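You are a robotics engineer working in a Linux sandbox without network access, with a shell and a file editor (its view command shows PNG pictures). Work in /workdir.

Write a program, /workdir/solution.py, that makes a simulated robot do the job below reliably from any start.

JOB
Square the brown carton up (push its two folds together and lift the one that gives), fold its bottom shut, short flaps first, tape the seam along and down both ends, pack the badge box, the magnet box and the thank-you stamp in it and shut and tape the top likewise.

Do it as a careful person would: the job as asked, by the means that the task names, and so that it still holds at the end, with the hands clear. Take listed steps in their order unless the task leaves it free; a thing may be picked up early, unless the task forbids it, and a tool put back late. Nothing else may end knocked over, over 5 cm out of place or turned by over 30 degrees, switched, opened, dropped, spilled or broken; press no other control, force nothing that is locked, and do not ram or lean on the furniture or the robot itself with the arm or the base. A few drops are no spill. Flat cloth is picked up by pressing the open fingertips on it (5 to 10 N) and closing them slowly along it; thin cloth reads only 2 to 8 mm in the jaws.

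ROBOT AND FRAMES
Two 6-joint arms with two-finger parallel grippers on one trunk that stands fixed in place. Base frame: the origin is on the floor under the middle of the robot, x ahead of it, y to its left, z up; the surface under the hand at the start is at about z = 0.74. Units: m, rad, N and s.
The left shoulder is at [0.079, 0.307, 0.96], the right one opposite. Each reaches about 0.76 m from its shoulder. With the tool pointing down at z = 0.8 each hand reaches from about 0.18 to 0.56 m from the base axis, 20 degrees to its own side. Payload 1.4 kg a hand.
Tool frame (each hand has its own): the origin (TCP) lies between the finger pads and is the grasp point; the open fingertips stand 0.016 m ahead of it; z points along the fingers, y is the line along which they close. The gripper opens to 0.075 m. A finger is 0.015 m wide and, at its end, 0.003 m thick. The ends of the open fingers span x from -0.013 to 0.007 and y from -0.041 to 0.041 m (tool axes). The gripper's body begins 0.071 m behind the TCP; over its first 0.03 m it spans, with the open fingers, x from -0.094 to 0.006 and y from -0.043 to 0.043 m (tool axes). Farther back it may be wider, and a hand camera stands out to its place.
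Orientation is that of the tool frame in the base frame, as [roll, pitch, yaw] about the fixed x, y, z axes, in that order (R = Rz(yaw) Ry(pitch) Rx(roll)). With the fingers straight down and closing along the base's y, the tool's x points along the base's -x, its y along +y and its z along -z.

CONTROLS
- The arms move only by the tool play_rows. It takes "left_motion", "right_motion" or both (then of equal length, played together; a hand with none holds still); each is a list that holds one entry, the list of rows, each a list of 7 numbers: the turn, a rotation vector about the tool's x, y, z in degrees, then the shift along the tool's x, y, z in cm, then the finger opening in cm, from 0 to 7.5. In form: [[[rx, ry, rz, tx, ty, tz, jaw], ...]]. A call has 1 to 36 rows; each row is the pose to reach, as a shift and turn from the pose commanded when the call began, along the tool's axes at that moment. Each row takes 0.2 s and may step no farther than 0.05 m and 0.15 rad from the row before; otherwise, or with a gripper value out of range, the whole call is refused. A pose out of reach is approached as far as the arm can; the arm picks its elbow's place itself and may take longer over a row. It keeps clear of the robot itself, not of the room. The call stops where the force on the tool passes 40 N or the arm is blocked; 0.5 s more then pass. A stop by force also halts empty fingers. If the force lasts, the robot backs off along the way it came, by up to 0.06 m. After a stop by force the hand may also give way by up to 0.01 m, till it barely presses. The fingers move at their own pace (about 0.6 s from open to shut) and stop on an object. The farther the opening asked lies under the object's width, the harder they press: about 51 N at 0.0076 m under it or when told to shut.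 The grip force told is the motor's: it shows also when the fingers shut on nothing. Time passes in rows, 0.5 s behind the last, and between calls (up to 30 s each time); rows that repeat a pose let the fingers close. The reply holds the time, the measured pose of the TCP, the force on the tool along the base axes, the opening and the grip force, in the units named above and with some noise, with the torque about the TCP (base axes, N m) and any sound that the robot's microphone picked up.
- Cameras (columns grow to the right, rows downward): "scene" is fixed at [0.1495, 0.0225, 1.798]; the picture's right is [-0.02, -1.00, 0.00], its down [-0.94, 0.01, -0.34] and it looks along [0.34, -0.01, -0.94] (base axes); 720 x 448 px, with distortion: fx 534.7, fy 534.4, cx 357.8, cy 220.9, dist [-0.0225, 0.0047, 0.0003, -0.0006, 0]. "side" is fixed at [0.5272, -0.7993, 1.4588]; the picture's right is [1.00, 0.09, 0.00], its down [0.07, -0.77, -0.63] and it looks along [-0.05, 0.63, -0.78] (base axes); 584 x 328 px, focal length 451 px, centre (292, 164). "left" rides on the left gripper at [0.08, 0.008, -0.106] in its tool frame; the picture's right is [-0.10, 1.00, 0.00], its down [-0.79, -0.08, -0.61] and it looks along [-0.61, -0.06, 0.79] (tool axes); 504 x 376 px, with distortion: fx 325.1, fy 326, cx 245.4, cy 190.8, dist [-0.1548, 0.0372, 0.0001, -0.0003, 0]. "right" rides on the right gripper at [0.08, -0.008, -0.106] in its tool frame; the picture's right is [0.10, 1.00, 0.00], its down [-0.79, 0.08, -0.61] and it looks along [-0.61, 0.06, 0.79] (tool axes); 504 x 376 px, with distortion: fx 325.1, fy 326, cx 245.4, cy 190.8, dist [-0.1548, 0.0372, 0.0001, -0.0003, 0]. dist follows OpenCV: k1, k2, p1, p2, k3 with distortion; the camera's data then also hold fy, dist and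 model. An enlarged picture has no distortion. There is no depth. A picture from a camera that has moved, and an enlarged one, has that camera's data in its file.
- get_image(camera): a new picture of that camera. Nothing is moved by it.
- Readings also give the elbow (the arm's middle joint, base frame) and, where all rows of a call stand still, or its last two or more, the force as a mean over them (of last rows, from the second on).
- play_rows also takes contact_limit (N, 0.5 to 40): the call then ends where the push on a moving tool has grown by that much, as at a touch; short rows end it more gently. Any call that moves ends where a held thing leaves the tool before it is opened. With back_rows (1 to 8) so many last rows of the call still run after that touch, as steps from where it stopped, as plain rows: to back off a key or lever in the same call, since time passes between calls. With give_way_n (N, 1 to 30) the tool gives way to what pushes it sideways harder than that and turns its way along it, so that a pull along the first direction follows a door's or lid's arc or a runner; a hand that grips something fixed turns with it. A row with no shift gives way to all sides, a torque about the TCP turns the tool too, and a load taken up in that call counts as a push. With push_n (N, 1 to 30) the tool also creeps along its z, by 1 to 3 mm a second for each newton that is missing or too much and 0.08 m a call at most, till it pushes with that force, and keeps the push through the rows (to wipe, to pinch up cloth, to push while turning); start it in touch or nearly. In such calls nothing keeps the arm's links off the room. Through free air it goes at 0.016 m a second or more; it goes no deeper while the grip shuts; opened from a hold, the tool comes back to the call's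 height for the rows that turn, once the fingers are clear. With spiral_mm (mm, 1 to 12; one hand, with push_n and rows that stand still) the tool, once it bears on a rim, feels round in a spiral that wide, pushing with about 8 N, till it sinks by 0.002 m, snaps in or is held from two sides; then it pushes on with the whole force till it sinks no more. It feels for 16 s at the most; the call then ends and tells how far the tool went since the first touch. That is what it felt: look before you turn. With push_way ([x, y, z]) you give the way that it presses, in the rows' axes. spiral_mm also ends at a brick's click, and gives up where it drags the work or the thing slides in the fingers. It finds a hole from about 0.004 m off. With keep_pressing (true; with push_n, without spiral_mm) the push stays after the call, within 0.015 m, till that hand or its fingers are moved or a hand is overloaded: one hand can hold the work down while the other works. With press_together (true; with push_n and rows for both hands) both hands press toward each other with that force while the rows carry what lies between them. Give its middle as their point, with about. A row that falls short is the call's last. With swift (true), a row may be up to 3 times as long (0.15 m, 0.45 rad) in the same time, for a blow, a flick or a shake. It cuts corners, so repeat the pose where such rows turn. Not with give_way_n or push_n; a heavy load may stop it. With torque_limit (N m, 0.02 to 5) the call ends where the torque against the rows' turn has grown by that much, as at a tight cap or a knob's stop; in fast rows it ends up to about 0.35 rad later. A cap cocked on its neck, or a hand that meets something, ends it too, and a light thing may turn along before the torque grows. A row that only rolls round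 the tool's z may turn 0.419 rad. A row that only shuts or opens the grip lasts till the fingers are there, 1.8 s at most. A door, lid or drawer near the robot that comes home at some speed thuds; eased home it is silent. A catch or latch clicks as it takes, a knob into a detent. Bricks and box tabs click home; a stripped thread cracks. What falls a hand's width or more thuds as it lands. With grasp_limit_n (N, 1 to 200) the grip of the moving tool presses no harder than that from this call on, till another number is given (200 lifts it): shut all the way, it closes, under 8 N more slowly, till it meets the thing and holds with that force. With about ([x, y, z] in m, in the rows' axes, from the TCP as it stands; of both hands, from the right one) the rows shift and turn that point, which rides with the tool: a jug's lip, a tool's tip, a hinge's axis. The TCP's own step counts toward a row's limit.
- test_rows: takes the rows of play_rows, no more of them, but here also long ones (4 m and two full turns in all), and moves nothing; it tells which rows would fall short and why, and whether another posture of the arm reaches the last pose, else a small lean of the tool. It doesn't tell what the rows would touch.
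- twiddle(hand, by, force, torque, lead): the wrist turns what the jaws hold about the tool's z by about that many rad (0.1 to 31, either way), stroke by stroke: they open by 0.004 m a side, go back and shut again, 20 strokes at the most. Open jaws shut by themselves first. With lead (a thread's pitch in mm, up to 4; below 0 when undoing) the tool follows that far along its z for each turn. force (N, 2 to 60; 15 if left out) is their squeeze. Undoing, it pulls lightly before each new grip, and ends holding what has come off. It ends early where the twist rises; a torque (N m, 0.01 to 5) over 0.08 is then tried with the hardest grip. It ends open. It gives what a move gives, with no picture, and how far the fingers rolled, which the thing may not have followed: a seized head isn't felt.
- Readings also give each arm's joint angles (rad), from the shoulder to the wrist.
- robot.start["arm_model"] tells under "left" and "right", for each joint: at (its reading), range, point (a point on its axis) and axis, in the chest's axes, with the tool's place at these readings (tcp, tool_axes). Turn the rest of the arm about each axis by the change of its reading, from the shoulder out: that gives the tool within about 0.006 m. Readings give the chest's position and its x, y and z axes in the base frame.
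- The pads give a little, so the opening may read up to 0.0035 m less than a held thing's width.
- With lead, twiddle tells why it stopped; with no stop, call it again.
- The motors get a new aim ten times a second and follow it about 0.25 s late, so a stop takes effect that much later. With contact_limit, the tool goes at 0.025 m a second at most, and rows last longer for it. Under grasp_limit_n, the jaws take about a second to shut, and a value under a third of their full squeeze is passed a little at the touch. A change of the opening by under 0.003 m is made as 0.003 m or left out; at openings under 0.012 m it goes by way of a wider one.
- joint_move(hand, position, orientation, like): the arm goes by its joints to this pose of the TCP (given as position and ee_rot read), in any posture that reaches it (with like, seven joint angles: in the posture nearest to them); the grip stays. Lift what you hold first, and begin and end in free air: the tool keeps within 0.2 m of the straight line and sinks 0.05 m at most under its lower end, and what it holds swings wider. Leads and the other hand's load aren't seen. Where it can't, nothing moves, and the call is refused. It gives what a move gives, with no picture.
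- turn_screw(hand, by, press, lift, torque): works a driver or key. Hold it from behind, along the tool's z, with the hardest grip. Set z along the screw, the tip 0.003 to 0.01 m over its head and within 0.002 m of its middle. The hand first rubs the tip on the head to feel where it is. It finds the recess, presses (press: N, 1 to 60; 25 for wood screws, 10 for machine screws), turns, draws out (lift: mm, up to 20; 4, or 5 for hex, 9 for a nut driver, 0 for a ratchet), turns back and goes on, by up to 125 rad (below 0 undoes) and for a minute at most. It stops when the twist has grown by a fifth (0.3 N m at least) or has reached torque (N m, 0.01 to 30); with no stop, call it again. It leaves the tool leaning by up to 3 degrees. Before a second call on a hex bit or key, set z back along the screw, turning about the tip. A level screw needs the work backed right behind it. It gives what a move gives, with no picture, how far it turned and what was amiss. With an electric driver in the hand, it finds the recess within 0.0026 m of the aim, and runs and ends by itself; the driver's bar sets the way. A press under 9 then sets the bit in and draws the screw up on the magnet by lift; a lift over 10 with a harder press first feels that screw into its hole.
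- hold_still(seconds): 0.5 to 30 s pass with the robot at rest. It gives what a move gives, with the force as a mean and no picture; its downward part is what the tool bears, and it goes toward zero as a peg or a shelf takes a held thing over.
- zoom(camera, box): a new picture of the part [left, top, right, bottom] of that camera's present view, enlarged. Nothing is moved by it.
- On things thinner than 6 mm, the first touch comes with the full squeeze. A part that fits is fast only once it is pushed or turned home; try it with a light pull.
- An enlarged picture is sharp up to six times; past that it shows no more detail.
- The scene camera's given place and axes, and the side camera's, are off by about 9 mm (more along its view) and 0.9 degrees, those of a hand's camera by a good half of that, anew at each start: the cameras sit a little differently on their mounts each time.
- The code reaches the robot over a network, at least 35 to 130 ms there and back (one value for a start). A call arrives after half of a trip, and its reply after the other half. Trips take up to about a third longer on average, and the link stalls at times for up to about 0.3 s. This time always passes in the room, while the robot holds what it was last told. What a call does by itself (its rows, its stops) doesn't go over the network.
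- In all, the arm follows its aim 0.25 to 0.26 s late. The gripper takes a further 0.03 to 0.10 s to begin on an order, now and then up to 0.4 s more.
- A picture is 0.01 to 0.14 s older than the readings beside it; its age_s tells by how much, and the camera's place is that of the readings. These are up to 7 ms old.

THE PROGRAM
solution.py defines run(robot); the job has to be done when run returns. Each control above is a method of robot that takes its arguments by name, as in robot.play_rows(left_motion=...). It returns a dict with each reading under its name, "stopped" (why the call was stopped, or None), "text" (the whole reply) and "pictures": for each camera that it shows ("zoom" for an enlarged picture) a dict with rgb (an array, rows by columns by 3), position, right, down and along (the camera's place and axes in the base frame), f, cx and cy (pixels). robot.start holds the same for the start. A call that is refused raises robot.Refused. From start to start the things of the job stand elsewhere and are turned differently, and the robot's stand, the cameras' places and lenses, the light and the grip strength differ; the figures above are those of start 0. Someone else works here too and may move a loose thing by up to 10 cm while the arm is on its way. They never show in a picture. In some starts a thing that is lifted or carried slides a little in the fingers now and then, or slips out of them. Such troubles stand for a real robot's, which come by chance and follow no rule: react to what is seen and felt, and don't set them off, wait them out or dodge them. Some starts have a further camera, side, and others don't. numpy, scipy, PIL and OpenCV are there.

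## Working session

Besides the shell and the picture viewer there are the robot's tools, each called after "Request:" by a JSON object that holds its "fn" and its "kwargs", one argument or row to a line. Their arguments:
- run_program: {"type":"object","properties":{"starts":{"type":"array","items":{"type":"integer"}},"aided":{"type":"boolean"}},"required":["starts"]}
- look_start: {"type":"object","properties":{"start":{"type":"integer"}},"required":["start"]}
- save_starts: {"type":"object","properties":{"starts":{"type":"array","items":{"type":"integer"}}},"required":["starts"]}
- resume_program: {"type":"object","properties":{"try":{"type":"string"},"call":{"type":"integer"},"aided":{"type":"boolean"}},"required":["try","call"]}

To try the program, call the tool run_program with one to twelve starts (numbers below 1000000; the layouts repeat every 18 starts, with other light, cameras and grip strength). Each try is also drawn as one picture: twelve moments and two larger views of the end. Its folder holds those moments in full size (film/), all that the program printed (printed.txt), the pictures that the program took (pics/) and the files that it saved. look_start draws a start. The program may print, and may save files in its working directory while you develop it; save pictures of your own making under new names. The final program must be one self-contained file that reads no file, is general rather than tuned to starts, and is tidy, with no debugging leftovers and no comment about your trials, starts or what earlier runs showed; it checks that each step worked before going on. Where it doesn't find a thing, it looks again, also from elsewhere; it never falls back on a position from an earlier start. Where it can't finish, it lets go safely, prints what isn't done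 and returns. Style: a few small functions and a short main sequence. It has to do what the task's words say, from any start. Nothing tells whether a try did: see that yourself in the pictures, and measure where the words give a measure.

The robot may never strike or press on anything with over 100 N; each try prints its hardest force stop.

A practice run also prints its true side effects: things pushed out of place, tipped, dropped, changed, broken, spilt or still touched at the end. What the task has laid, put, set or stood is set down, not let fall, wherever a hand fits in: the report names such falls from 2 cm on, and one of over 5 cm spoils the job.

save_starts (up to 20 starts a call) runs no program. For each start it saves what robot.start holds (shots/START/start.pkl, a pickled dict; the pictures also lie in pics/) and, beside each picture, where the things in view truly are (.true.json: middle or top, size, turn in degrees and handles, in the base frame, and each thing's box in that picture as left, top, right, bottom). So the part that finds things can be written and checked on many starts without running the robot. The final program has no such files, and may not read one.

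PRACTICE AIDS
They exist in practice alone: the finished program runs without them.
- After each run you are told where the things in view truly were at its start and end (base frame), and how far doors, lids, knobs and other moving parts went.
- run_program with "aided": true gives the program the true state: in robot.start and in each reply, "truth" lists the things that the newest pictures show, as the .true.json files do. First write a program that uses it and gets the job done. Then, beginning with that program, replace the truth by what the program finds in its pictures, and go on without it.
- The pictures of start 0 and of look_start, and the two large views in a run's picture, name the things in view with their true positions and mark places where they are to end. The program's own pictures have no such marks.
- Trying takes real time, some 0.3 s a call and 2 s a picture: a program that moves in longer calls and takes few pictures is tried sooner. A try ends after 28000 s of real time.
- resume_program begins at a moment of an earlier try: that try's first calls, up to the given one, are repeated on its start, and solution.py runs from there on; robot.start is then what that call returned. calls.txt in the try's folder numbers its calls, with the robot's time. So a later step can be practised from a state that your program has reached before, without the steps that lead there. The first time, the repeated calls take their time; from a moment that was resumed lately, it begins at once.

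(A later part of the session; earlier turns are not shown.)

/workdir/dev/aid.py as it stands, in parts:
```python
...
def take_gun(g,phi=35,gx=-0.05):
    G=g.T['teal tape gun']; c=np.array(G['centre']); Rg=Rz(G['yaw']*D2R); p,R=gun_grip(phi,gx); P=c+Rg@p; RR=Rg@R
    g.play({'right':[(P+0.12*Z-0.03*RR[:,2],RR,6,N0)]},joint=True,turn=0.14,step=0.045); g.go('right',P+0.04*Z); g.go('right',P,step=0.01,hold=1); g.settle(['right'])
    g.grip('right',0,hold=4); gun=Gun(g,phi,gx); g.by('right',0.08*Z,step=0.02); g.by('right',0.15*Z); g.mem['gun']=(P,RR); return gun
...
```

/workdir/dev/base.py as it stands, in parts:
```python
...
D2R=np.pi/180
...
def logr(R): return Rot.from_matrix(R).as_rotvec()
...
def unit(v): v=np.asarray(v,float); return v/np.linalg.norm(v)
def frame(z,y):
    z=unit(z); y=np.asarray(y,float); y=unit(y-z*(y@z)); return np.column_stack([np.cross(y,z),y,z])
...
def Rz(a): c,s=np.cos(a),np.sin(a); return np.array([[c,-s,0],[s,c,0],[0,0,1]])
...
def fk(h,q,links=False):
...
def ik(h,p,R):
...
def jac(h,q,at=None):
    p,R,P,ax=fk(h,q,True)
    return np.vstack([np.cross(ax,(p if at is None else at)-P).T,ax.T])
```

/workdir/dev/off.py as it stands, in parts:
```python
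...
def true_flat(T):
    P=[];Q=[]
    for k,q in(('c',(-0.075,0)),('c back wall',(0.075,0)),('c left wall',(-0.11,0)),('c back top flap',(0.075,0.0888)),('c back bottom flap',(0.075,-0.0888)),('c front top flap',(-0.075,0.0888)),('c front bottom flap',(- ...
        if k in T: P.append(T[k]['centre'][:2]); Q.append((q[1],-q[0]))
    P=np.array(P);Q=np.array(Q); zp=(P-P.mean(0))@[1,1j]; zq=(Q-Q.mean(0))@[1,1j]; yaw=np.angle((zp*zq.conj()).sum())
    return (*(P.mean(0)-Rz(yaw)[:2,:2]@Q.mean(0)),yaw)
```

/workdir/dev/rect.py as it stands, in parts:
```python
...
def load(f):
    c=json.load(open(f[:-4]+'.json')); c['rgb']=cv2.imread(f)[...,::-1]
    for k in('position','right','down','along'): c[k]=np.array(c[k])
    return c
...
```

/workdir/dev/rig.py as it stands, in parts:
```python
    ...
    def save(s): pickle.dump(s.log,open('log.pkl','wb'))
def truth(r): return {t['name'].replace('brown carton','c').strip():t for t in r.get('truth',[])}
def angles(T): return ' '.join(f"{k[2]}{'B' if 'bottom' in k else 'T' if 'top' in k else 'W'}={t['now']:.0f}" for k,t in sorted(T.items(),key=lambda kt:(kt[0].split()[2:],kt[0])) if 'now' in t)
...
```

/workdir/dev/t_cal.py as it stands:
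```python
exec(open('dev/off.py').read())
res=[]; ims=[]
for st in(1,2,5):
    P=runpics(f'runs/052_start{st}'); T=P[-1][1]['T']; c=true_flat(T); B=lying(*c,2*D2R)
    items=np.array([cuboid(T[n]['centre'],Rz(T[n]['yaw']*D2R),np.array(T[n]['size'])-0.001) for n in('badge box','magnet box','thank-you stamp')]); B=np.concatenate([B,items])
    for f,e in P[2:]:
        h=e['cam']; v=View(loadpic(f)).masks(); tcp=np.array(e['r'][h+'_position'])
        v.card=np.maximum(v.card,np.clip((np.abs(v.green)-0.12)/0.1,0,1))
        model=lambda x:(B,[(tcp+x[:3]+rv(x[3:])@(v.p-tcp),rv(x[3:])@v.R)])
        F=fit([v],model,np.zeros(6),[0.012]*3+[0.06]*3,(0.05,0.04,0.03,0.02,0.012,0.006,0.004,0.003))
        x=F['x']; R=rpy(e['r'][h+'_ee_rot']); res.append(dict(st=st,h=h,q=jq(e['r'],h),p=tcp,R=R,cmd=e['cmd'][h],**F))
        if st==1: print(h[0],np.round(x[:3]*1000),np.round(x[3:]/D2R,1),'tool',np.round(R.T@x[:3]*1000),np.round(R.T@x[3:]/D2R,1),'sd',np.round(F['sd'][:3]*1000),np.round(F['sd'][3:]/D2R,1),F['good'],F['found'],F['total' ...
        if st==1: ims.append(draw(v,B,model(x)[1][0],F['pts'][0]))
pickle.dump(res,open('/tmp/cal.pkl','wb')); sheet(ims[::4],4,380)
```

View /workdir/v/m.png

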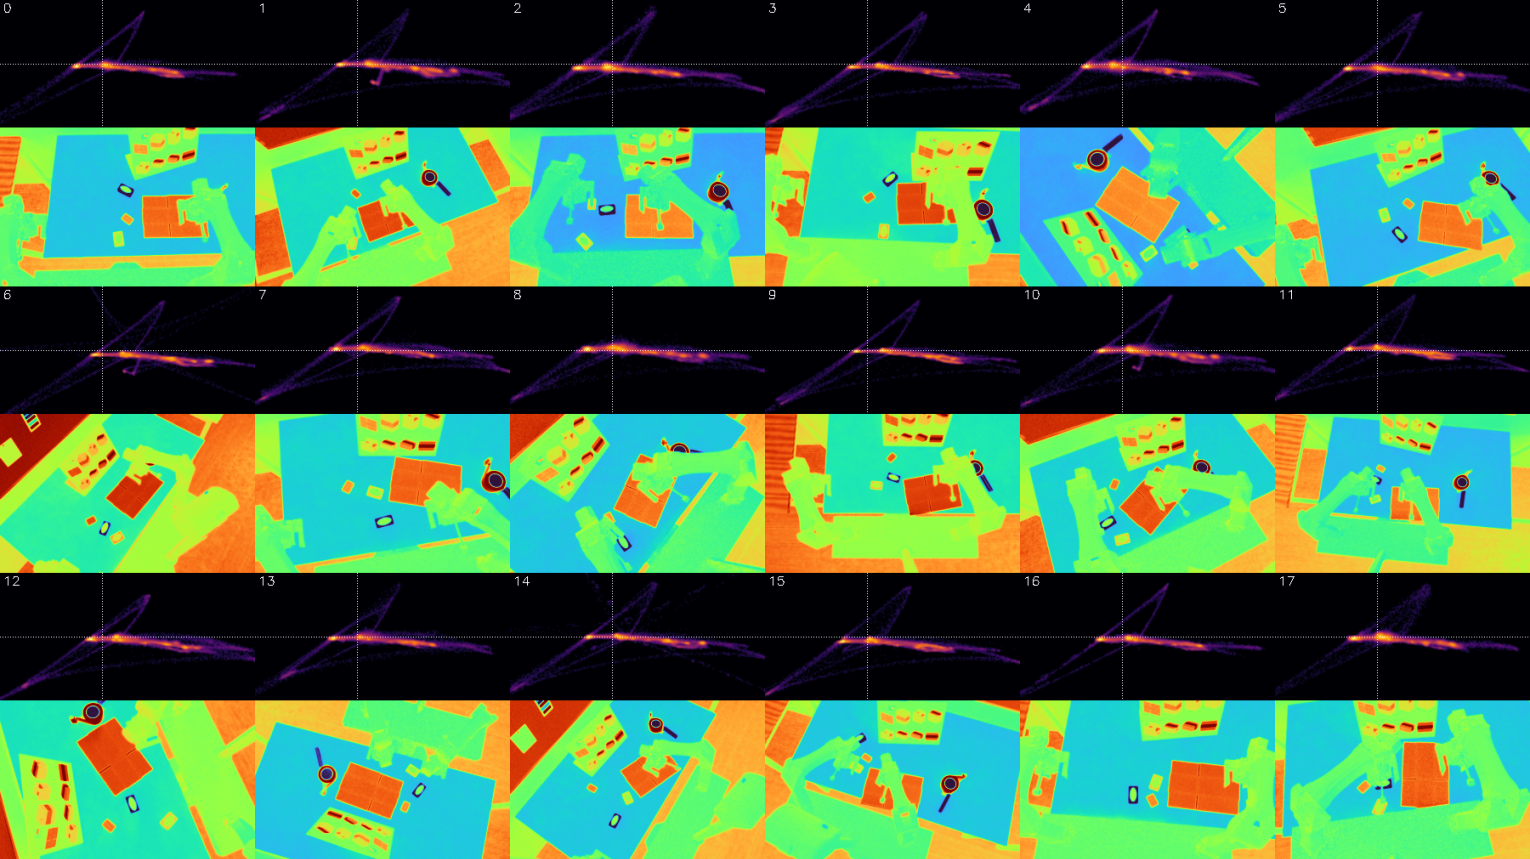

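```bash
cd /workdir; sed -i 's/for f,e in P\[2:\]:/for f,e in [p for p in P if p[1]["cam"] in("left","right")]:/' dev/t_cal.py; time python3 dev/t_cal.py
```

```text
l [ -3.  -2. -13.] [ 1.5  2.2 -0.1] tool [ 4. -8. 10.] [ 2.3  1.1 -0.8] sd [3. 6. 3.] [0.6 0.4 0.2] 122 122 123 0.36
l [-4.  3. -8.] [0.8 2.1 0. ] tool [ 7. -3.  6.] [ 1.7  1.2 -0.9] sd [2. 1. 1.] [0.1 0.2 0.2] 214 215 230 0.52
l [-3. -3. -8.] [2.1 2.  0.2] tool [-1. -3.  9.] [ 2.1  1.9 -0.7] sd [4. 4. 2.] [0.4 0.6 0.2] 129 129 142 0.32
l [ 5.  1. -6.] [ 0.1  2.7 -0.3] tool [-6.  1.  5.] [-1.6  1.5 -1.5] sd [2. 1. 2.] [0.2 0.4 0.1] 192 222 253 0.74
l [-0.  1. -9.] [ 2.1  1.9 -0.1] tool [1. 8. 5.] [-2.6  1.  -0.3] sd [1. 1. 2.] [0.2 0.3 0.2] 171 184 193 0.6
l [-3. -2. -9.] [ 1.2  2.3 -0.3] tool [ 6. -3.  7.] [ 1.6  1.5 -1.4] sd [3. 6. 3.] [0.5 0.4 0.3] 115 115 116 0.34
l [ -1.   4. -11.] [1.1 2.3 0.1] tool [ 9. -1.  7.] [ 1.7  1.6 -1. ] sd [2. 2. 1.] [0.2 0.4 0.2] 141 142 143 0.31
l [  3.   3. -16.] [ 3.3  0.8 -0.3] tool [ 6. -9. 12.] [2.4 1.9 1.6] sd [2. 6. 4.] [0.9 0.5 0.2] 115 115 115 0.32
l [ 5.  3. -6.] [-0.6  2.6 -0.4] tool [-8. -2.  2.] [-1.5  0.9 -2. ] sd [1. 1. 1.] [0.3 0.3 0.1] 179 188 222 0.69
l [  3.  14. -11.] [-2.7  2.2  0.7] tool [-17.   5.   1.] [-0.2  3.  -1.9] sd [2. 4. 2.] [0.7 0.4 0.1] 163 189 202 0.97
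l [ 4.  3. -6.] [0.1 2.5 0.6] tool [-7. -2.  3.] [-1.7  0.8 -1.8] sd [2. 3. 1.] [0.7 0.4 0.1] 192 218 232 0.75
l [-1.  0. -6.] [0.9 2.6 0.4] tool [ 4. -1.  5.] [ 1.6 -0.1 -2.3] sd [7. 7. 6.] [1.  0.5 0.7] 77 77 77 0.33
l [  1.   7. -14.] [ 1.5  2.1 -0.3] tool [10. -9.  9.] [ 2.5  0.2 -0.2] sd [2. 1. 1.] [0.1 0.3 0.1] 179 193 200 0.4
l [ 5.  1. -4.] [0.1 2.1 0.3] tool [-3.  5. -1.] [ 1.   0.8 -1.8] sd [2. 1. 2.] [0.3 0.4 0.3] 124 124 165 0.32
l [-1.  2. -9.] [1.7 2.3 0.2] tool [ 8. -1.  6.] [ 1.7  1.6 -1.7] sd [3. 5. 2.] [0.5 0.4 0.3] 108 108 109 0.24
l [ 1. -0. -2.] [1.6 2.3 0.3] tool [-2.  1.  1.] [-1.4  0.8 -2.3] sd [5. 5. 8.] [1.5 0.9 0.6] 68 68 111 0.24
l [-2.  6. -9.] [0.7 2.6 0.5] tool [ 9. -3.  5.] [ 2.1  0.6 -1.6] sd [1. 1. 1.] [0.1 0.2 0.2] 181 185 203 0.74
l [ -2.   5. -13.] [ 1.6  2.  -0.4] tool [ 9. -5. 10.] [1.9 1.7 0.3] sd [2. 1. 1.] [0.2 0.4 0.2] 143 143 166 0.41
l [-0.  5. -9.] [1.9 1.9 0.2] tool [6. 4. 7.] [ 0.2  2.6 -0.5] sd [2. 1. 1.] [0.2 0.4 0.2] 171 171 181 0.49
l [ -7.   6. -10.] [0.1 2.5 0.6] tool [  7. -12.   2.] [ 0.9 -0.5 -2.3] sd [3. 1. 2.] [0.3 0.4 0.4] 111 111 112 0.27
r [-1. -1.  4.] [ 1.5 -0.9 -3.1] tool [-0.  1. -4.] [ 2.1 -0.3  2.9] sd [4. 2. 1.] [0.4 0.5 0.3] 179 180 201 0.59
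r [-2. -1.  4.] [ 1.1 -1.  -2.8] tool [ 1.  0. -5.] [-1.1 -1.4  2.7] sd [3. 2. 1.] [0.3 0.7 0.2] 122 122 142 0.43
r [-3. -6.  2.] [ 0.8 -1.  -2.7] tool [-2. -4. -5.] [-1.4 -1.3  2.3] sd [5. 5. 5.] [0.7 1.2 0.4] 72 72 76 0.41
r [-3. -8. -3.] [-1.   0.2 -2.7] tool [-8. -2. -4.] [-1.7 -1.4  1.8] sd [6. 3. 4.] [0.8 1.5 0.4] 78 79 80 0.46
r [-2. -2.  3.] [ 1.  -0.9 -3.3] tool [ 2.  0. -4.] [ 0.4 -2.2  2.7] sd [2. 2. 1.] [0.3 0.3 0.3] 182 182 194 0.48
r [-0.  2.  1.] [ 1.  -2.3 -3.3] tool [ 1.  0. -2.] [-1.5  0.4  3.9] sd [4. 5. 2.] [0.9 0.7 0.5] 83 83 83 0.16
r [-3. -5.  3.] [ 0.9  0.2 -2.1] tool [-2.  0. -6.] [-1.  -0.4  2.1] sd [6. 4. 7.] [0.8 2.  0.5] 62 62 77 0.3
r [-0. -3.  4.] [ 0.9 -1.  -3.1] tool [-2. -0. -4.] [-1.5  0.8  2.9] sd [3. 6. 2.] [0.8 0.8 0.5] 76 76 118 0.23
r [-4. -0.  3.] [ 3.2 -1.4 -2.4] tool [ 1.  2. -5.] [ 1.  -1.6  3.8] sd [2. 2. 1.] [0.3 0.5 0.2] 113 114 182 0.3
r [ 0. -2.  2.] [ 0.5 -1.8 -2.9] tool [-0. -2. -3.] [-0.6 -2.3  2.5] sd [3. 2. 1.] [0.3 0.4 0.2] 134 139 191 0.39
r [2. 0. 1.] [ 0.3 -2.2 -3.5] tool [ 0.  2. -1.] [-1.4  0.9  3.8] sd [3. 4. 1.] [0.8 0.7 0.4] 78 78 85 0.16
r [-2. -1.  1.] [ 2.9 -1.6 -2.5] tool [ 1. -0. -2.] [ 0.1 -2.2  3.6] sd [4. 3. 2.] [0.4 0.5 0.3] 148 159 162 0.62
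r [-4. -7.  2.] [-0.4 -0.5 -3.4] tool [ 4. -2. -7.] [ 1.5 -2.4  2. ] sd [4. 2. 2.] [0.4 0.3 0.4] 156 158 177 0.48
r [ 0. -6.  1.] [-0.2 -0.4 -3. ] tool [-5.  2. -4.] [-1.5  0.7  2.5] sd [4. 3. 2.] [0.5 1.  0.3] 95 95 116 0.24
r [-7.  3. -2.] [ 3.4 -1.9 -2.7] tool [-0.  8. -2.] [-0.3 -1.8  4.4] sd [2. 2. 3.] [0.3 0.6 0.2] 166 167 243 0.66
r [-2. -7.  1.] [-0.5 -0.8 -3.2] tool [ 4. -4. -5.] [ 1.7 -2.1  2. ] sd [1. 0. 1.] [0.1 0.2 0.1] 233 235 263 0.61
r [-8. -1. -0.] [ 4.  -0.6 -1.4] tool [ 0.  5. -6.] [ 0.4 -1.2  4.1] sd [1. 2. 2.] [0.3 0.3 0.2] 150 150 214 0.47
r [-2. -2.  5.] [ 2.  -0.8 -2.4] tool [ 0.  0. -5.] [ 2.  -0.4  2.5] sd [2. 2. 2.] [0.3 0.3 0.1] 215 215 225 0.61
r [-4. -0.  3.] [ 1.3 -1.9 -2.9] tool [ 1.  3. -3.] [ 1.9 -2.1  2.5] sd [2. 3. 1.] [0.3 0.3 0.2] 212 212 239 0.71
r [-4.  2.  0.] [ 3.  -1.2 -2.4] tool [ 2.  3. -2.] [-0.6 -1.6  3.6] sd [3. 2. 2.] [0.3 0.5 0.2] 146 148 150 0.51
real	0m5.139s
user	0m5.091s
sys	0m0.239s
```

```bash
cd /workdir; cat > dev/t_cal2.py <<'E'
exec(open('dev/base.py').read())
res=pickle.load(open('/tmp/cal.pkl','rb'))
def grav(h,q):
    p,R,P,ax=fk(h,q,True); pts=[((P[1]+P[2])/2,1.2,2),((P[2]+P[3])/2,1.0,3),((P[3]+P[4])/2,0.45,4),(P[4]+0.02*R[:,2],0.4,5),(p-0.09*R[:,2]-0.03*R[:,0],0.7,6)]
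    return np.array([sum(ax[j]@np.cross(c-P[j],-9.81*m*Z) for c,m,n in pts if n>j) for j in range(6)])
def terms(r,names):
    J=jac(r['h'],r['q']); R=r['R']; g=grav(r['h'],r['q']); qc=ik(r['h'],*r['cmd'])[0]; out=[]; sg=[]
    Rt=np.kron(np.eye(2),R); sk=lambda v:np.cross(np.eye(3),v)
    for n in names:
        if n=='off': out.append(J); sg+=[0.03]*6
        if n=='cam': out.append(Rt@np.block([[np.eye(3),sk([0.08,0,-0.106])],[np.zeros((3,3)),np.eye(3)]])); sg+=[0.004]*3+[0.008]*3
        if n=='flex': out.append((J*g)[:,1:]); sg+=[0.005,0.005,0.02,0.02,0.05]
        if n=='lash': out.append((J*np.tanh(g/0.05))[:,1:]); sg+=[0.01]*5
        if n=='dir': out.append(J*np.tanh((qc-r['q'])/0.002)); sg+=[0.01]*6
        if n=='gain': out.append(J*(r['q']-[0,0,1.7,0.5,1.57,0])); sg+=[0.01]*6
        if n=='sin': out+= [J*np.sin(r['q']),J*np.cos(r['q'])]; sg+=[0.01]*12
        if n=='base': out.append(np.block([[np.eye(3),-sk(r['p']-[0.06,0.3*(1 if r['h']=='left' else -1),0.96])],[np.zeros((3,3)),np.eye(3)]])); sg+=[0.004]*3+[0.01]*3
    return np.hstack(out),np.array(sg)
if __name__=='__main__':
  for names in (['cam'],['off','cam'],['off','cam','flex'],['off','cam','lash'],['off','cam','dir'],['off','cam','gain'],['off','cam','base'],['off','cam','flex','lash'],['off','cam','flex','base'],['off','cam','flex','gain'],['off','cam','flex','lash','base','gain']):
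    print(names); line=''
    for st in(1,2,5):
        for h in('left','right'):
            D=[r for r in res if r['st']==st and r['h']==h and r['good']>0.8*r['found'] and r['good']>40]; w=np.ones(len(D))
            for it in range(4):
                A=0;b=0
                for r,wi in zip(D,w): M,sg=terms(r,names); I=r['info']*wi; A=A+M.T@I@M; b=b+M.T@I@r['x']
                th=np.linalg.solve(A+np.diag(1/sg**2),b)
                e=np.array([np.sqrt((d:=r['x']-terms(r,names)[0]@th)@r['info']@d/r['good'])*2 for r in D]); w=1/(1+(e/np.median(e)/2)**2)
            line+=f' {st}{h[0]}({len(D)}) {np.median(e):.2f}/{np.sort(e)[-2]:.2f}'
            if names in(['off','cam','flex'],['off','cam','flex','lash']): print('      ',st,h[0],np.round(th[:6]/D2R,1),np.round(th[6:9]*1000),np.round(th[9:12]/D2R,1),np.round(th[12:]/D2R,2))
    print('   ',line)
E
python3 dev/t_cal2.py
```

```text
['cam']
     1l(20) 7.48/14.86 1r(20) 4.25/7.02 2l(20) 1.78/3.33 2r(20) 8.73/18.74 5l(20) 14.27/24.23 5r(20) 2.89/4.89
['off', 'cam']
     1l(20) 1.63/2.37 1r(20) 0.93/2.07 2l(20) 0.81/1.62 2r(20) 1.78/4.73 5l(20) 1.59/2.38 5r(20) 1.22/4.00
['off', 'cam', 'flex']
       1 l [-0.9  1.6 -1.3  1.6 -0.9 -0.5] [-1. -0.  2.] [ 0.2  0.1 -0. ] [-0.02  0.11  0.49 -0.03  2.97]
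       1 r [-0.5 -1.5  0.9 -2.5 -0.7  2.5] [ 2. -2. -7.] [ 0.2 -0.5  0.2] [0.14 0.17 0.53 0.46 1.98]
       2 l [ 0.   0.  -0.1 -0.8  0.2  1.6] [ 1. -1.  1.] [ 0.3  0.2 -0.1] [0.04 0.11 0.09 0.25 1.67]
       2 r [ 1.  -2.3  1.8 -4.   0.7  2.9] [  6.  -0. -14.] [-0.4  0.3  0.3] [0.19 0.1  0.31 1.71 6.59]
       5 l [-1.   1.6 -0.2  1.6 -0.2  0.6] [-1.  1.  1.] [ 0.2  0.5 -0. ] [-0.03 -0.01  0.53  0.25  3.21]
       5 r [ 0.8  0.   0.2 -0.1  1.  -0.7] [4. 1. 1.] [-0.3  0.1 -0.1] [-0.04  0.01  0.18 -1.26 -0.92]
     1l(20) 1.14/2.16 1r(20) 0.79/1.41 2l(20) 0.72/1.72 2r(20) 1.15/4.95 5l(20) 1.24/2.68 5r(20) 0.94/2.58
['off', 'cam', 'lash']
     1l(20) 1.54/2.13 1r(20) 0.89/2.01 2l(20) 0.77/1.72 2r(20) 1.51/5.34 5l(20) 1.53/2.42 5r(20) 0.95/3.05
['off', 'cam', 'dir']
     1l(20) 1.54/2.07 1r(20) 0.80/2.10 2l(20) 0.69/1.10 2r(20) 1.86/4.09 5l(20) 1.02/2.59 5r(20) 0.95/3.26
['off', 'cam', 'gain']
     1l(20) 1.14/2.39 1r(20) 1.00/1.92 2l(20) 0.70/1.49 2r(20) 1.14/4.28 5l(20) 1.29/2.21 5r(20) 0.76/2.01
['off', 'cam', 'base']
     1l(20) 0.72/1.53 1r(20) 0.83/1.21 2l(20) 0.69/1.41 2r(20) 0.80/1.35 5l(20) 0.58/1.44 5r(20) 0.74/1.36
['off', 'cam', 'flex', 'lash']
       1 l [-0.8  1.6 -1.4  1.3 -0.8 -0.4] [-0.  0.  2.] [ 0.3  0.  -0. ] [-0.03  0.13  0.41 -0.25 -2.47  0.18 -0.15  0.32  0.05  0.36]
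       1 r [-0.5 -1.3  0.5 -2.4 -0.7  2.4] [ 2. -2. -7.] [ 0.1 -0.4  0.2] [ 0.13  0.23  0.4   1.12 -2.45 -0.15  0.06  0.04 -0.17  0.31]
       2 l [ 0.   0.  -0.2 -0.7  0.2  1.5] [ 1. -1.  1.] [ 0.3  0.2 -0.1] [ 0.04  0.1   0.06  0.12  1.81  0.   -0.02  0.04  0.06 -0.01]
       2 r [ 1.  -2.1  1.5 -4.   0.7  2.9] [  6.  -0. -13.] [-0.5  0.3  0.3] [ 0.19  0.11  0.37  2.04  4.87 -0.23  0.17 -0.03 -0.1   0.13]
       5 l [-1.   1.4 -0.2  1.5 -0.2  0.5] [-1.  1.  2.] [ 0.2  0.5 -0. ] [-0.03  0.    0.53  0.35 -2.78  0.16 -0.03  0.17 -0.02  0.44]
       5 r [ 0.8 -0.   0.3 -0.1  0.9 -0.7] [4. 1. 1.] [-0.3  0.1 -0.1] [-0.04 -0.    0.14 -1.18  3.32 -0.    0.03  0.03 -0.02 -0.33]
     1l(20) 1.09/1.86 1r(20) 0.77/1.41 2l(20) 0.73/1.75 2r(20) 1.09/4.84 5l(20) 1.25/2.64 5r(20) 0.91/2.60
['off', 'cam', 'flex', 'base']
     1l(20) 0.71/1.40 1r(20) 0.50/1.28 2l(20) 0.61/1.61 2r(20) 0.52/0.90 5l(20) 0.60/1.53 5r(20) 0.61/1.21
['off', 'cam', 'flex', 'gain']
     1l(20) 1.15/2.33 1r(20) 0.77/1.24 2l(20) 0.73/1.47 2r(20) 0.87/4.43 5l(20) 1.11/2.22 5r(20) 0.70/1.92
['off', 'cam', 'flex', 'lash', 'base', 'gain']
     1l(20) 0.57/1.13 1r(20) 0.50/1.36 2l(20) 0.60/1.62 2r(20) 0.53/1.01 5l(20) 0.63/1.38 5r(20) 0.49/1.14
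```

```bash
cd /workdir; sed -i "s/if names in(\['off','cam','flex'\],\['off','cam','flex','lash'\]): print(.*/if names in(['off','cam','flex','base'],): sd=np.sqrt(np.diag(np.linalg.inv(A*8+np.diag(1\/sg**2)))); f=lambda th:(np.round(th[:6]\/D2R,1),np.round(th[6:9]*1000),np.round(th[9:12]\/D2R,1),np.round(th[12:17]\/D2R,2),np.round(th[17:20]*1000),np.round(th[20:]\/D2R,1)); print('   ',st,h[0],*f(th)); (st,h)==(5,'right') and print('   sd',*f(sd))/" dev/t_cal2.py; python3 dev/t_cal2.py | grep -A8 "^\['off', 'cam', 'flex', 'base'\]"; python3 - <<'E'
exec(open('dev/t_cal2.py').read().split("if __name__")[0])
print(np.round([grav(r['h'],r['q']) for r in res[:5]],2))
print(np.round([np.r_[(fk(r['h'],r['q'])[0]-r['p'])*1000,logr(fk(r['h'],r['q'])[1]@r['R'].T)/D2R] for r in res[::12]],1))
E
```

```text
['off', 'cam', 'flex', 'base']
    1 l [-0.1  0.2  0.4  1.6 -1.2  0.4] [ 1. -2.  1.] [ 0.  -0.2  0. ] [0.04 0.04 0.19 0.31 1.9 ] [ 9.  0. -3.] [ 0.3 -0.8  0.1]
    1 r [-0.3 -0.5  0.4 -2.3 -0.8  2.6] [ 2. -1. -3.] [ 0.3 -0.4  0.2] [0.06 0.11 0.55 0.5  0.4 ] [-5. -3.  0.] [ 0.2 -0.4 -0.1]
    2 l [-0.2  0.5 -0.4 -0.7  0.2  1.4] [ 2. -1.  2.] [ 0.4  0.  -0.1] [0.01 0.11 0.09 0.37 2.97] [-5. -2. -0.] [ 0.2 -0.5  0. ]
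    2 r [ 0.5 -0.7  1.  -4.2  0.9  2.4] [ 5.  0. -5.] [-0.5  0.5  0.2] [ 0.08 -0.02  0.74  1.07  1.22] [-12.  -2.   4.] [ 0.3 -0.1  0. ]
    5 l [-0.3 -0.3 -0.5  2.8 -0.5  1.4] [-1. -1. -2.] [-0.1  0.4 -0.1] [ 0.03  0.17 -0.21  0.12  1.02] [11. -2. -9.] [ 0.4 -0.8  0. ]
    5 r [ 0.4  0.6  0.4 -0.4  1.1 -1. ] [ 5.  1. -2.] [-0.4  0.2 -0.1] [0.07 0.16 0.53 1.12 0.79] [ 5.  2. -1.] [-0.1 -1.9  0. ]
   sd [0.5 0.1 0.1 0.  0.  0.4] [0. 1. 0.] [0.  0.  0.4] [0.   0.01 0.03 0.08 0.42] [0. 0. 0.] [0.  0.1 0.5]
     1l(20) 0.71/1.40 1r(20) 0.50/1.28 2l(20) 0.61/1.61 2r(20) 0.52/0.90 5l(20) 0.60/1.53 5r(20) 0.61/1.21
[[ 0.    4.76  5.94  0.99  0.07  0.05]
 [ 0.    6.72  5.48  0.41  0.14 -0.  ]
 [ 0.    8.5   5.15  0.35  0.02  0.01]
 [ 0.    3.17  5.65  0.63  0.36 -0.06]
 [ 0.    3.17  6.17  1.12  0.11 -0.07]]
[[-0.2  0.3 -0.6  0.1  0.   0. ]
 [ 0.1  0.2 -0.1 -0.   0.   0. ]
 [ 0.3  0.4  0.2 -0.1 -0.2 -0. ]
 [-0.4  0.2 -0.4  0.1  0.   0.1]
 [-0.1  0.1 -0.   0.   0.1  0.1]
 [ 0.4 -0.1  0.2 -0.1  0.  -0. ]
 [ 0.1  0.   0.1  0.  -0.   0. ]
 [ 0.3  0.2  0.2  0.  -0.1  0.1]
 [ 0.1  0.2  0.2 -0.  -0.   0.1]
 [ 0.4  0.5  0.3  0.1 -0.   0. ]]
```

```bash
cd /workdir; cat > /tmp/t.py <<'E'
src=open('dev/t_cal2.py').read()
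src=src.replace("        if n=='base':","        if n=='shift': out.append(np.eye(6)[:,:3]); sg+=[0.01]*3\n        if n=='tw': out.append(Rt[:,3:]); sg+=[0.02]*3\n        if n=='base':")
src=src.replace("for names in (['cam'],","for names in (['off','cam','flex','shift'],['off','cam','shift'],['off','cam','flex','shift','lash'],['off','cam','flex','shift','dir'],['off','cam','flex','shift','gain'],['off','cam','flex','shift','sin']):\n#").replace("names in(['off','cam','flex','base'],)","names==['off','cam','flex','shift']")
exec(src)
E
python3 /tmp/t.py
```

```text
['off', 'cam', 'flex', 'shift']
    1 l [-0.2 -0.4  0.6  1.3 -1.1  0.2] [-0. -2.  1.] [0.1 0.1 0. ] [0.06 0.08 0.39 0.57 1.21] [12.  1. -1.] []
    1 r [-0.4 -0.8  0.6 -2.2 -0.8  2.6] [ 2. -1. -4.] [ 0.3 -0.5  0.2] [0.06 0.09 0.44 0.04 1.45] [-4. -2.  1.] []
    2 l [-0.3  0.6 -0.5 -0.8  0.3  1.3] [ 1. -1.  2.] [ 0.4  0.2 -0.1] [0.01 0.11 0.17 0.41 2.05] [-4. -1.  2.] []
    2 r [ 0.5 -0.7  1.2 -4.1  0.9  2.4] [ 6. -0. -6.] [-0.5  0.3  0.3] [ 0.06 -0.07  0.63  0.55  2.85] [-12.  -1.   4.] []
    5 l [-0.2 -1.   0.1  2.8 -0.3  1.1] [-2. -1. -3.] [-0.1  0.6 -0.1] [ 0.06  0.15 -0.11  0.69  0.39] [15. -2. -8.] []
    5 r [ 0.3 -1.4  1.6 -0.2  1.  -1.2] [ 6. -0. -4.] [-0.5 -0.1 -0.1] [ 0.09  0.03  0.33 -0.26  3.44] [10.  2. -0.] []
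   sd [0.  0.1 0.1 0.  0.  0.4] [0. 1. 0.] [0.  0.  0.4] [0.   0.01 0.02 0.06 0.39] [0. 0. 0.] []
     1l(20) 0.90/1.53 1r(20) 0.52/1.39 2l(20) 0.64/1.58 2r(20) 0.59/1.08 5l(20) 0.87/1.67 5r(20) 0.82/2.04
['off', 'cam', 'shift']
     1l(20) 0.92/1.50 1r(20) 0.81/1.37 2l(20) 0.67/1.64 2r(20) 0.78/1.33 5l(20) 0.94/1.59 5r(20) 0.82/2.03
['off', 'cam', 'flex', 'shift', 'lash']
     1l(20) 0.78/1.20 1r(20) 0.57/1.16 2l(20) 0.65/1.64 2r(20) 0.61/1.00 5l(20) 0.87/1.66 5r(20) 0.75/1.74
['off', 'cam', 'flex', 'shift', 'dir']
     1l(20) 0.62/1.23 1r(20) 0.38/0.92 2l(20) 0.50/0.88 2r(20) 0.51/0.81 5l(20) 0.60/1.73 5r(20) 0.58/1.37
['off', 'cam', 'flex', 'shift', 'gain']
     1l(20) 0.93/1.65 1r(20) 0.51/1.20 2l(20) 0.64/1.48 2r(20) 0.56/0.94 5l(20) 0.78/1.57 5r(20) 0.66/1.43
['off', 'cam', 'flex', 'shift', 'sin']
     1l(20) 0.80/1.35 1r(20) 0.49/1.11 2l(20) 0.54/1.53 2r(20) 0.55/1.01 5l(20) 0.76/1.37 5r(20) 0.55/1.20
```

```bash
cd /workdir; cat > /tmp/t.py <<'E'
exec(open('dev/off.py').read())
def lean(d,deg): return -Z*np.cos(deg*D2R)+unit(d)*np.sin(deg*D2R)
LAY={}
for s in range(18):
    T={}
    for f in glob.glob(f'shots/{s}/pics/*.true.json'): T.update({t['name'].replace('brown carton','c').strip():t for t in json.load(open(f))['things']})
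    x,y,yaw=true_flat(T); u=Rz(yaw)@Y; c=np.array([x,y,0.745]); L=c+0.2*u; R=c-0.2*u; out=[]
    for h,p,d in(('left',L,-u),('right',R,u)):
        rad=unit((p-[0.06,0.3*(1 if h=='left' else -1),0])*[1,1,0])
        out.append(next((t for t in range(0,70,5) if max(ik(h,p+dz*Z,frame(lean(rad,t),sg*u))[1] for sg in(1,-1) for dz in(0.015,))>0.1),None))
    it=[(np.round(np.array(T[n]['centre'][:2])*100).astype(int).tolist()) for n in('badge box','magnet box','thank-you stamp') if n in T]
    G=T.get('teal tape gun'); LAY[s]=T
    print(s,np.round([x*100,y*100,yaw/D2R]),'L',np.round(L[:2]*100),'R',np.round(R[:2]*100),'tilt',out,it,G and (G['centre'][:2],G['yaw']),T.get('leaflet',{}).get('centre'))
pickle.dump(LAY,open('dev/lay.pkl','wb'))
E
python3 /tmp/t.py; ./m.py -h >/dev/null; grep -h -A3 dragged runs/*/log.txt runs/*/printed.txt | head -12 | cut -c1-200
```

```text
0 [ 45. -28.  -1.] L [45. -8.] R [ 44. -48.] tilt [15, 0] [[32, 4], [61, 0], [43, -1]] ([0.487, -0.532], -9.0) None
1 [ 36. -20.   1.] L [36. -0.] R [ 36. -40.] tilt [0, 0] [[26, 8], [37, 12], [58, -4]] ([0.479, -0.595], 20.0) None
2 [ 36. -14.  -2.] L [37.  6.] R [ 35. -34.] tilt [0, 0] [[23, 26], [40, 15], [44, 24]] None [0.718, -0.132, 0.873]
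3 [ 40. -27.   3.] L [39. -7.] R [ 41. -47.] tilt [0, 0] [[22, -2], [54, -4], [42, 8]] ([0.329, -0.584], 15.0) None
4 [ 41. -12.  18.] L [35.  7.] R [ 48. -31.] tilt [0, 0] [[53, 11], [35, 15], [39, 28]] ([0.397, -0.436], 2.0) [0.705, -0.039, 0.873]
5 [ 40. -30. -27.] L [ 49. -12.] R [ 31. -47.] tilt [30, 0] [[57, 6], [43, 1], [60, -10]] ([0.556, -0.662], 19.0) None
6 [ 39. -29.  -4.] L [40. -9.] R [ 37. -49.] tilt [5, 0] [[28, 7], [39, 6], [50, 7]] ([0.404, -0.586], 10.0) [0.749, -0.25, 0.873]
7 [ 49. -16. -18.] L [55.  3.] R [ 42. -35.] tilt [20, 0] [[48, 12], [32, 10], [53, 25]] None None
8 [ 42. -12.  15.] L [36.  7.] R [ 47. -31.] tilt [0, 0] [[44, 27], [33, 18], [47, 14]] ([0.378, -0.427], 25.0) None
9 [ 32. -20.  10.] L [29. -0.] R [ 36. -39.] tilt [0, 0] [[37, 18], [42, 7], [57, 8]] ([0.456, -0.505], 28.0) [0.751, -0.069, 0.873]
10 [39. -1. 25.] L [31. 17.] R [ 48. -20.] tilt [0, 0] [[25, 25], [36, 29], [58, 17]] ([0.409, -0.388], 14.0) None
11 [ 31. -20.   3.] L [30.  0.] R [ 32. -40.] tilt [0, 0] [[31, 11], [46, 12], [56, 9]] None None
12 [ 45. -22.  15.] L [39. -2.] R [ 50. -41.] tilt [0, 0] [[31, 21], [45, 6], [60, 12]] ([0.445, -0.499], 24.0) None
13 [ 51. -16.  -5.] L [52.  4.] R [ 49. -36.] tilt [15, 0] [[32, 7], [43, 13], [55, 8]] None None
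14 [ 43. -28. -22.] L [50. -9.] R [ 35. -46.] tilt [25, 0] [[45, -1], [44, 16], [70, 6]] None None
15 [ 34. -13.   6.] L [32.  7.] R [ 36. -33.] tilt [0, 0] [[41, 15], [61, 20], [50, 11]] None None
16 [ 37. -33.  -2.] L [ 38. -13.] R [ 36. -53.] tilt [10, 0] [[37, -8], [29, 3], [27, -7]] ([0.385, -0.61], 9.0) None
17 [ 36. -22.  79.] L [ 16. -19.] R [ 55. -26.] tilt [5, 0] [[21, 4], [33, 1], [33, 11]] ([0.433, -0.545], -8.0) [0.68, -0.115, 0.873]
#30 dragged t=63.3 |l [376  38 767] e[ -6 -10   7][-3  1 -1] F[ 1 -3  7] g0.0 |r [ 407 -222  766] e[ 25 -24   6][-3 -4 -2] F[-2 -4 12] g0.0
  !! 31 stops so far 1, the hardest at 52 N
(array([ 0.3931, -0.0925,  0.74  ]), array([-0.0698,  0.9976,  0.    ]))
  !! 36 stops so far 1, the hardest at 52 N
```

View /workdir/v/lay1.png

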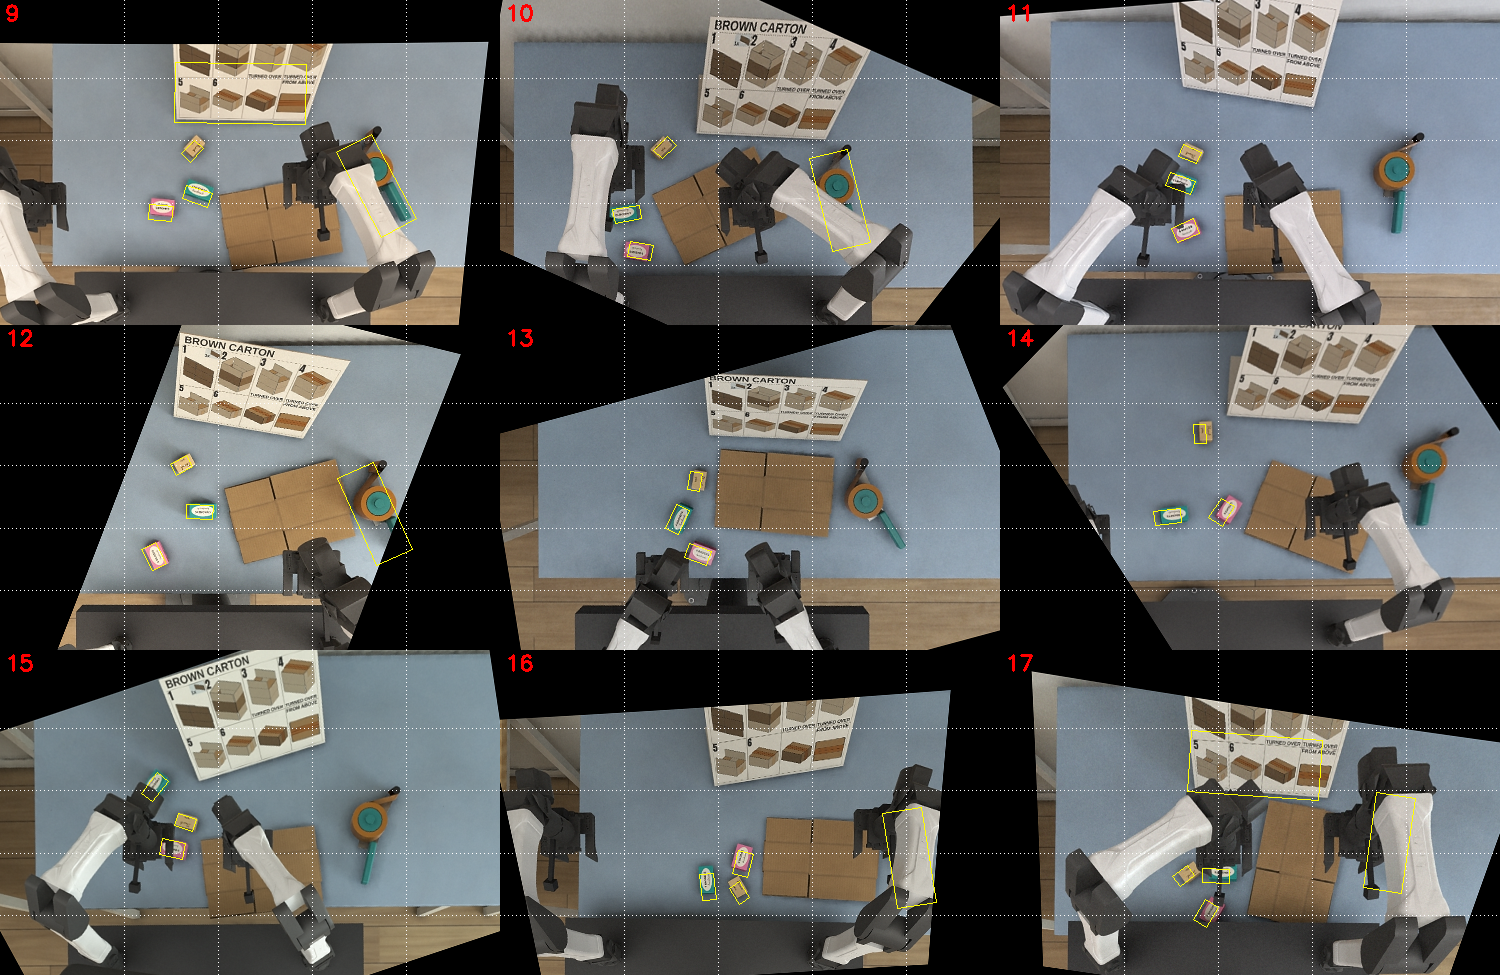

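```bash
cd /workdir; for r in 23 ; do d=$(ls -d runs/0${r}_*); echo $d; cat $d/log.txt $d/printed.txt 2>/dev/null| cut -c1-200 | head -40; done; cat runs/043_start1/log.txt | cut -c1-220 | head -24; ./m.py -r 23 -d film -c 4 -w 380
```

```text
runs/023_start1
#5 badge box t=10.2 |l [258  79 757] e[-4 -2 -3][0 0 0] F[ 0 -1  2] g48.8
#12 magnet box t=25.7 |l [372 115 757] e[-1  0 -3][0 0 0] F[0 0 3] g44.5
  ?? unreachable left [ 0.578 -0.041  0.76 ] [0.7682 1.4058 0.2402 0.9611 2.5216 0.9419]
#19 thank-you stamp t=43.7 |l [582 -49 784] e[ 4 -8 24][-1 -2 -1] F[-2  2  8] g39.0
  !! 21 stopped stopped in row 5 (left hand): the force on the tool passed its limit at 52 N (the readings are from after the stop); the commanded pose is now the measured one
  !! 21 stops so far 1, the hardest at 52 N
  !! 21 stopped in row 5 (left hand) the force on the tool passed its limit at 52 N (the readings are from after the stop); the commanded pose is now the measured one
  !! 22 stops so far 1, the hardest at 52 N
  !! 23 stops so far 1, the hardest at 52 N
  !! 24 stops so far 1, the hardest at 52 N
  !! 27 stops so far 1, the hardest at 52 N
  !! 28 stops so far 1, the hardest at 52 N
  !! 29 stops so far 1, the hardest at 52 N
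  !! 30 stops so far 1, the hardest at 52 N
#30 dragged t=63.3 |l [376  38 767] e[ -6 -10   7][-3  1 -1] F[ 1 -3  7] g0.0 |r [ 407 -222  766] e[ 25 -24   6][-3 -4 -2] F[-2 -4 12] g0.0
  !! 31 stops so far 1, the hardest at 52 N
(array([ 0.3931, -0.0925,  0.74  ]), array([-0.0698,  0.9976,  0.    ]))
  !! 36 stops so far 1, the hardest at 52 N
  !! 37 stops so far 1, the hardest at 52 N
  !! 38 stops so far 1, the hardest at 52 N
  !! 39 stops so far 1, the hardest at 52 N
  !! 40 stops so far 1, the hardest at 52 N
#40 up t=73.5 |l [377  84 760] e[-3 -7  4][-1  0  0] F[-3  8  2] g0.0 |r [ 412 -280  772] e[ 6 -4 -5][ 0  0 -1] F[ 0 -8 -2] g0.0
      2.0 [0.397, -0.13, 0.752] [0.408, -0.279, 0.764]
  !! 41 stops so far 1, the hardest at 52 N
#41 (15, 0) t=75.5 |l [379  83 762] e[ -1 -10   5][-1 -1 -1] F[ 1 17  2] g0.0 |r [ 417 -276  772] e[11 -2 -5][ 3 -1 -1] F[  5 -19  -1] g0.0
      2.0 [0.399, -0.129, 0.753] [0.412, -0.278, 0.764]
  !! 42 stops so far 1, the hardest at 52 N
#42 (21, 0) t=77.4 |l [379  84 761] e[-1 -9  5][-1 -1 -1] F[ 1 18  2] g0.0 |r [ 418 -275  772] e[12 -1 -5][ 3 -1 -1] F[  4 -19  -1] g0.0
      2.0 [0.399, -0.129, 0.753] [0.412, -0.278, 0.764]
  !! 43 stops so far 1, the hardest at 52 N
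#43 (27, 0) t=79.4 |l [378  86 760] e[-2 -8  4][-1 -1 -1] F[ 1 17  0] g0.0 |r [ 418 -275  772] e[13 -1 -5][ 3 -1 -1] F[  4 -19   0] g0.0
      2.0 [0.4, -0.129, 0.752] [0.413, -0.278, 0.764]
  !! 44 stops so far 1, the hardest at 52 N
#44 (15, 15) t=81.6 |l [380  82 761] e[  0 -10   4][-3 -1 -1] F[-4 20  0] g0.0 |r [ 416 -277  778] e[10  0  1][ 1 -1 -1] F[ -1 -17   1] g0.0
      2.1 [0.4, -0.13, 0.756] [0.413, -0.278, 0.771]
  !! 45 stops so far 1, the hardest at 52 N
#45 (9, 0) t=83.7 |l [380  81 761] e[  0 -10   4][-3 -1  0] F[-5 21  1] g0.0 |r [ 420 -274  772] e[15  0 -5][ 3 -2 -1] F[  5 -19   0] g0.0
      2.1 [0.402, -0.128, 0.753] [0.415, -0.277, 0.764]
  !! 46 stops so far 1, the hardest at 52 N
   carton  [388. -20. 818.] a [ 0.99  0.14 -0.  ] u [-0.14  0.99 -0.01] bB=0 fB=0 lB=-0 rB=-0 bT=0 fT=0 lT=0 rT=-0 bW=97 lW=83 rW=83
[0.54 0.7  0.88 0.87 0.7  0.59 0.52 0.51 0.56] (array([ 1.4244, -0.2793,  2.7552, -0.2703,  2.3175, -0.9103]), np.float64(0.2987849916312868))
#61 in t=118.8 |r [280 -27 906] e[-1 -2 -2][-1  0  0] F[-1 -2  1] g60.1
   carton  [388. -20. 818.] a [ 0.99  0.14 -0.  ] u [-0.14  0.99 -0.01] bB=0 fB=0 lB=-0 rB=-0 bT=0 fT=0 lT=0 rT=-0 bW=97 lW=83 rW=83
#64 pinch t=120.5 |r [288 -22 920] e[ 6  3 12][ 0 -3  0] F[-1 -2  2] g2.7
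   carton  [394. -18. 817.] a [ 1.    0.04 -0.02] u [-0.04  1.   -0.02] bB=-23 fB=0 lB=-0 rB=-0 bT=0 fT=1 lT=0 rT=-0 bW=106 lW=74 rW=74
#67 up t=123.9 |r [ 297  -50 1019] e[1 3 1][ 1 -1  0] F[-2 -1 -2] g2.3
   carton  [324. -53. 878.] a [ 0.74 -0.18 -0.65] u [ 0.23  0.97 -0.01] bB=-8 fB=0 lB=-0 rB=-0 bT=0 fT=2 lT=0 rT=-0 bW=107 lW=73 rW=73
#70 up t=127.2 |r [ 344  -77 1022] e[7 5 7][ 1 -3  0] F[-1 -2  1] g2.3
   carton  [327. -52. 884.] a [ 0.29 -0.26 -0.92] u [ 0.66  0.75 -0.  ] bB=-3 fB=0 lB=-0 rB=-0 bT=0 fT=4 lT=0 rT=-0 bW=112 lW=68 rW=68
#73 up t=130.5 |r [ 408 -105  988] e[ 0  5 10][ 1 -1  1] F[-4 -2  4] g2.3
   carton  [362. -28. 871.] a [-0.05 -0.01 -1.  ] u [ 0.97  0.24 -0.05] bB=-3 fB=0 lB=-0 rB=-0 bT=0 fT=1 lT=0 rT=-0 bW=89 lW=91 rW=91
#77 out t=132.8 |r [ 394 -113 1029] e[4 2 4][ 1 -1  0] F[ 1  0 -1] g29.6
   carton  [360. -29. 866.] a [-0. -0. -1.] u [0.97 0.25 0.  ] bB=-5 fB=0 lB=0 rB=-0 bT=0 fT=1 lT=0 rT=-0 bW=91 lW=89 rW=89
#83 126 t=144.1 |l [460  18 895] e[ 7  4 -8][1 0 0] F[-1 -1  4] g55.0 |r [257 -77 895] e[-9 -5 -8][-2  2  1] F[3 1 8] g54.6
   carton  [350. -34. 866.] a [-0. -0. -1.] u [0.94 0.35 0.  ] bB=-6 fB=-1 lB=153 rB=136 bT=0 fT=-0 lT=0 rT=-0 bW=93 lW=87 rW=87
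#87 squeezed t=147.1 |l [450  16 892] e[  5   4 -11][ 2 -1  1] F[ 3 -2  0] g17.2 |r [263 -76 899] e[-10  -6  -4][-1  3  1] F[-2  0  1] g17.2
   carton  [357. -34. 866.] a [-0. -0. -1.] u [0.94 0.34 0.  ] bB=-5 fB=-0 lB=162 rB=159 bT=0 fT=-0 lT=0 rT=-0 bW=93 lW=87 rW=87
#91 out t=150.7 |l [ 472   11 1011] e[ 2  1 -5][0 1 0] F[ 3 -2  0] g55.4 |r [ 247  -70 1016] e[-1 -1  0][0 0 0] F[-1  1 -2] g55.0
   carton  [363. -33. 866.] a [-0. -0. -1.] u [0.96 0.29 0.  ] bB=-5 fB=-0 lB=99 rB=100 bT=0 fT=-0 lT=0 rT=-0 bW=93 lW=87 rW=87
   carton  [363. -33. 866.] a [-0. -0. -1.] u [0.96 0.29 0.  ] bB=-5 fB=-0 lB=99 rB=100 bT=0 fT=-0 lT=0 rT=-0 bW=93 lW=87 rW=87
#98 60 t=157.1 |l [330  23 933] e[ -6  27 -26][6 3 3] F[-3 10  5] g0.0 |r [355 -84 947] e[ -4 -13 -14][-3  2 -1] F[ 1 -5  6] g0.0
   carton  [363. -54. 866.] a [-0. -0. -1.] u [0.98 0.18 0.  ] bB=74 fB=8 lB=94 rB=90 bT=7 fT=-3 lT=0 rT=-0 bW=93 lW=87 rW=87
#101 90 t=158.8 |l [335  14 910] e[ -3  26 -22][5 3 3] F[-3  7 10] g0.0 |r [354 -76 930] e[ -3 -14  -4][-3  2 -2] F[ 0 -8 16] g0.0
runs/023_start1 12 (1520, 750)
```

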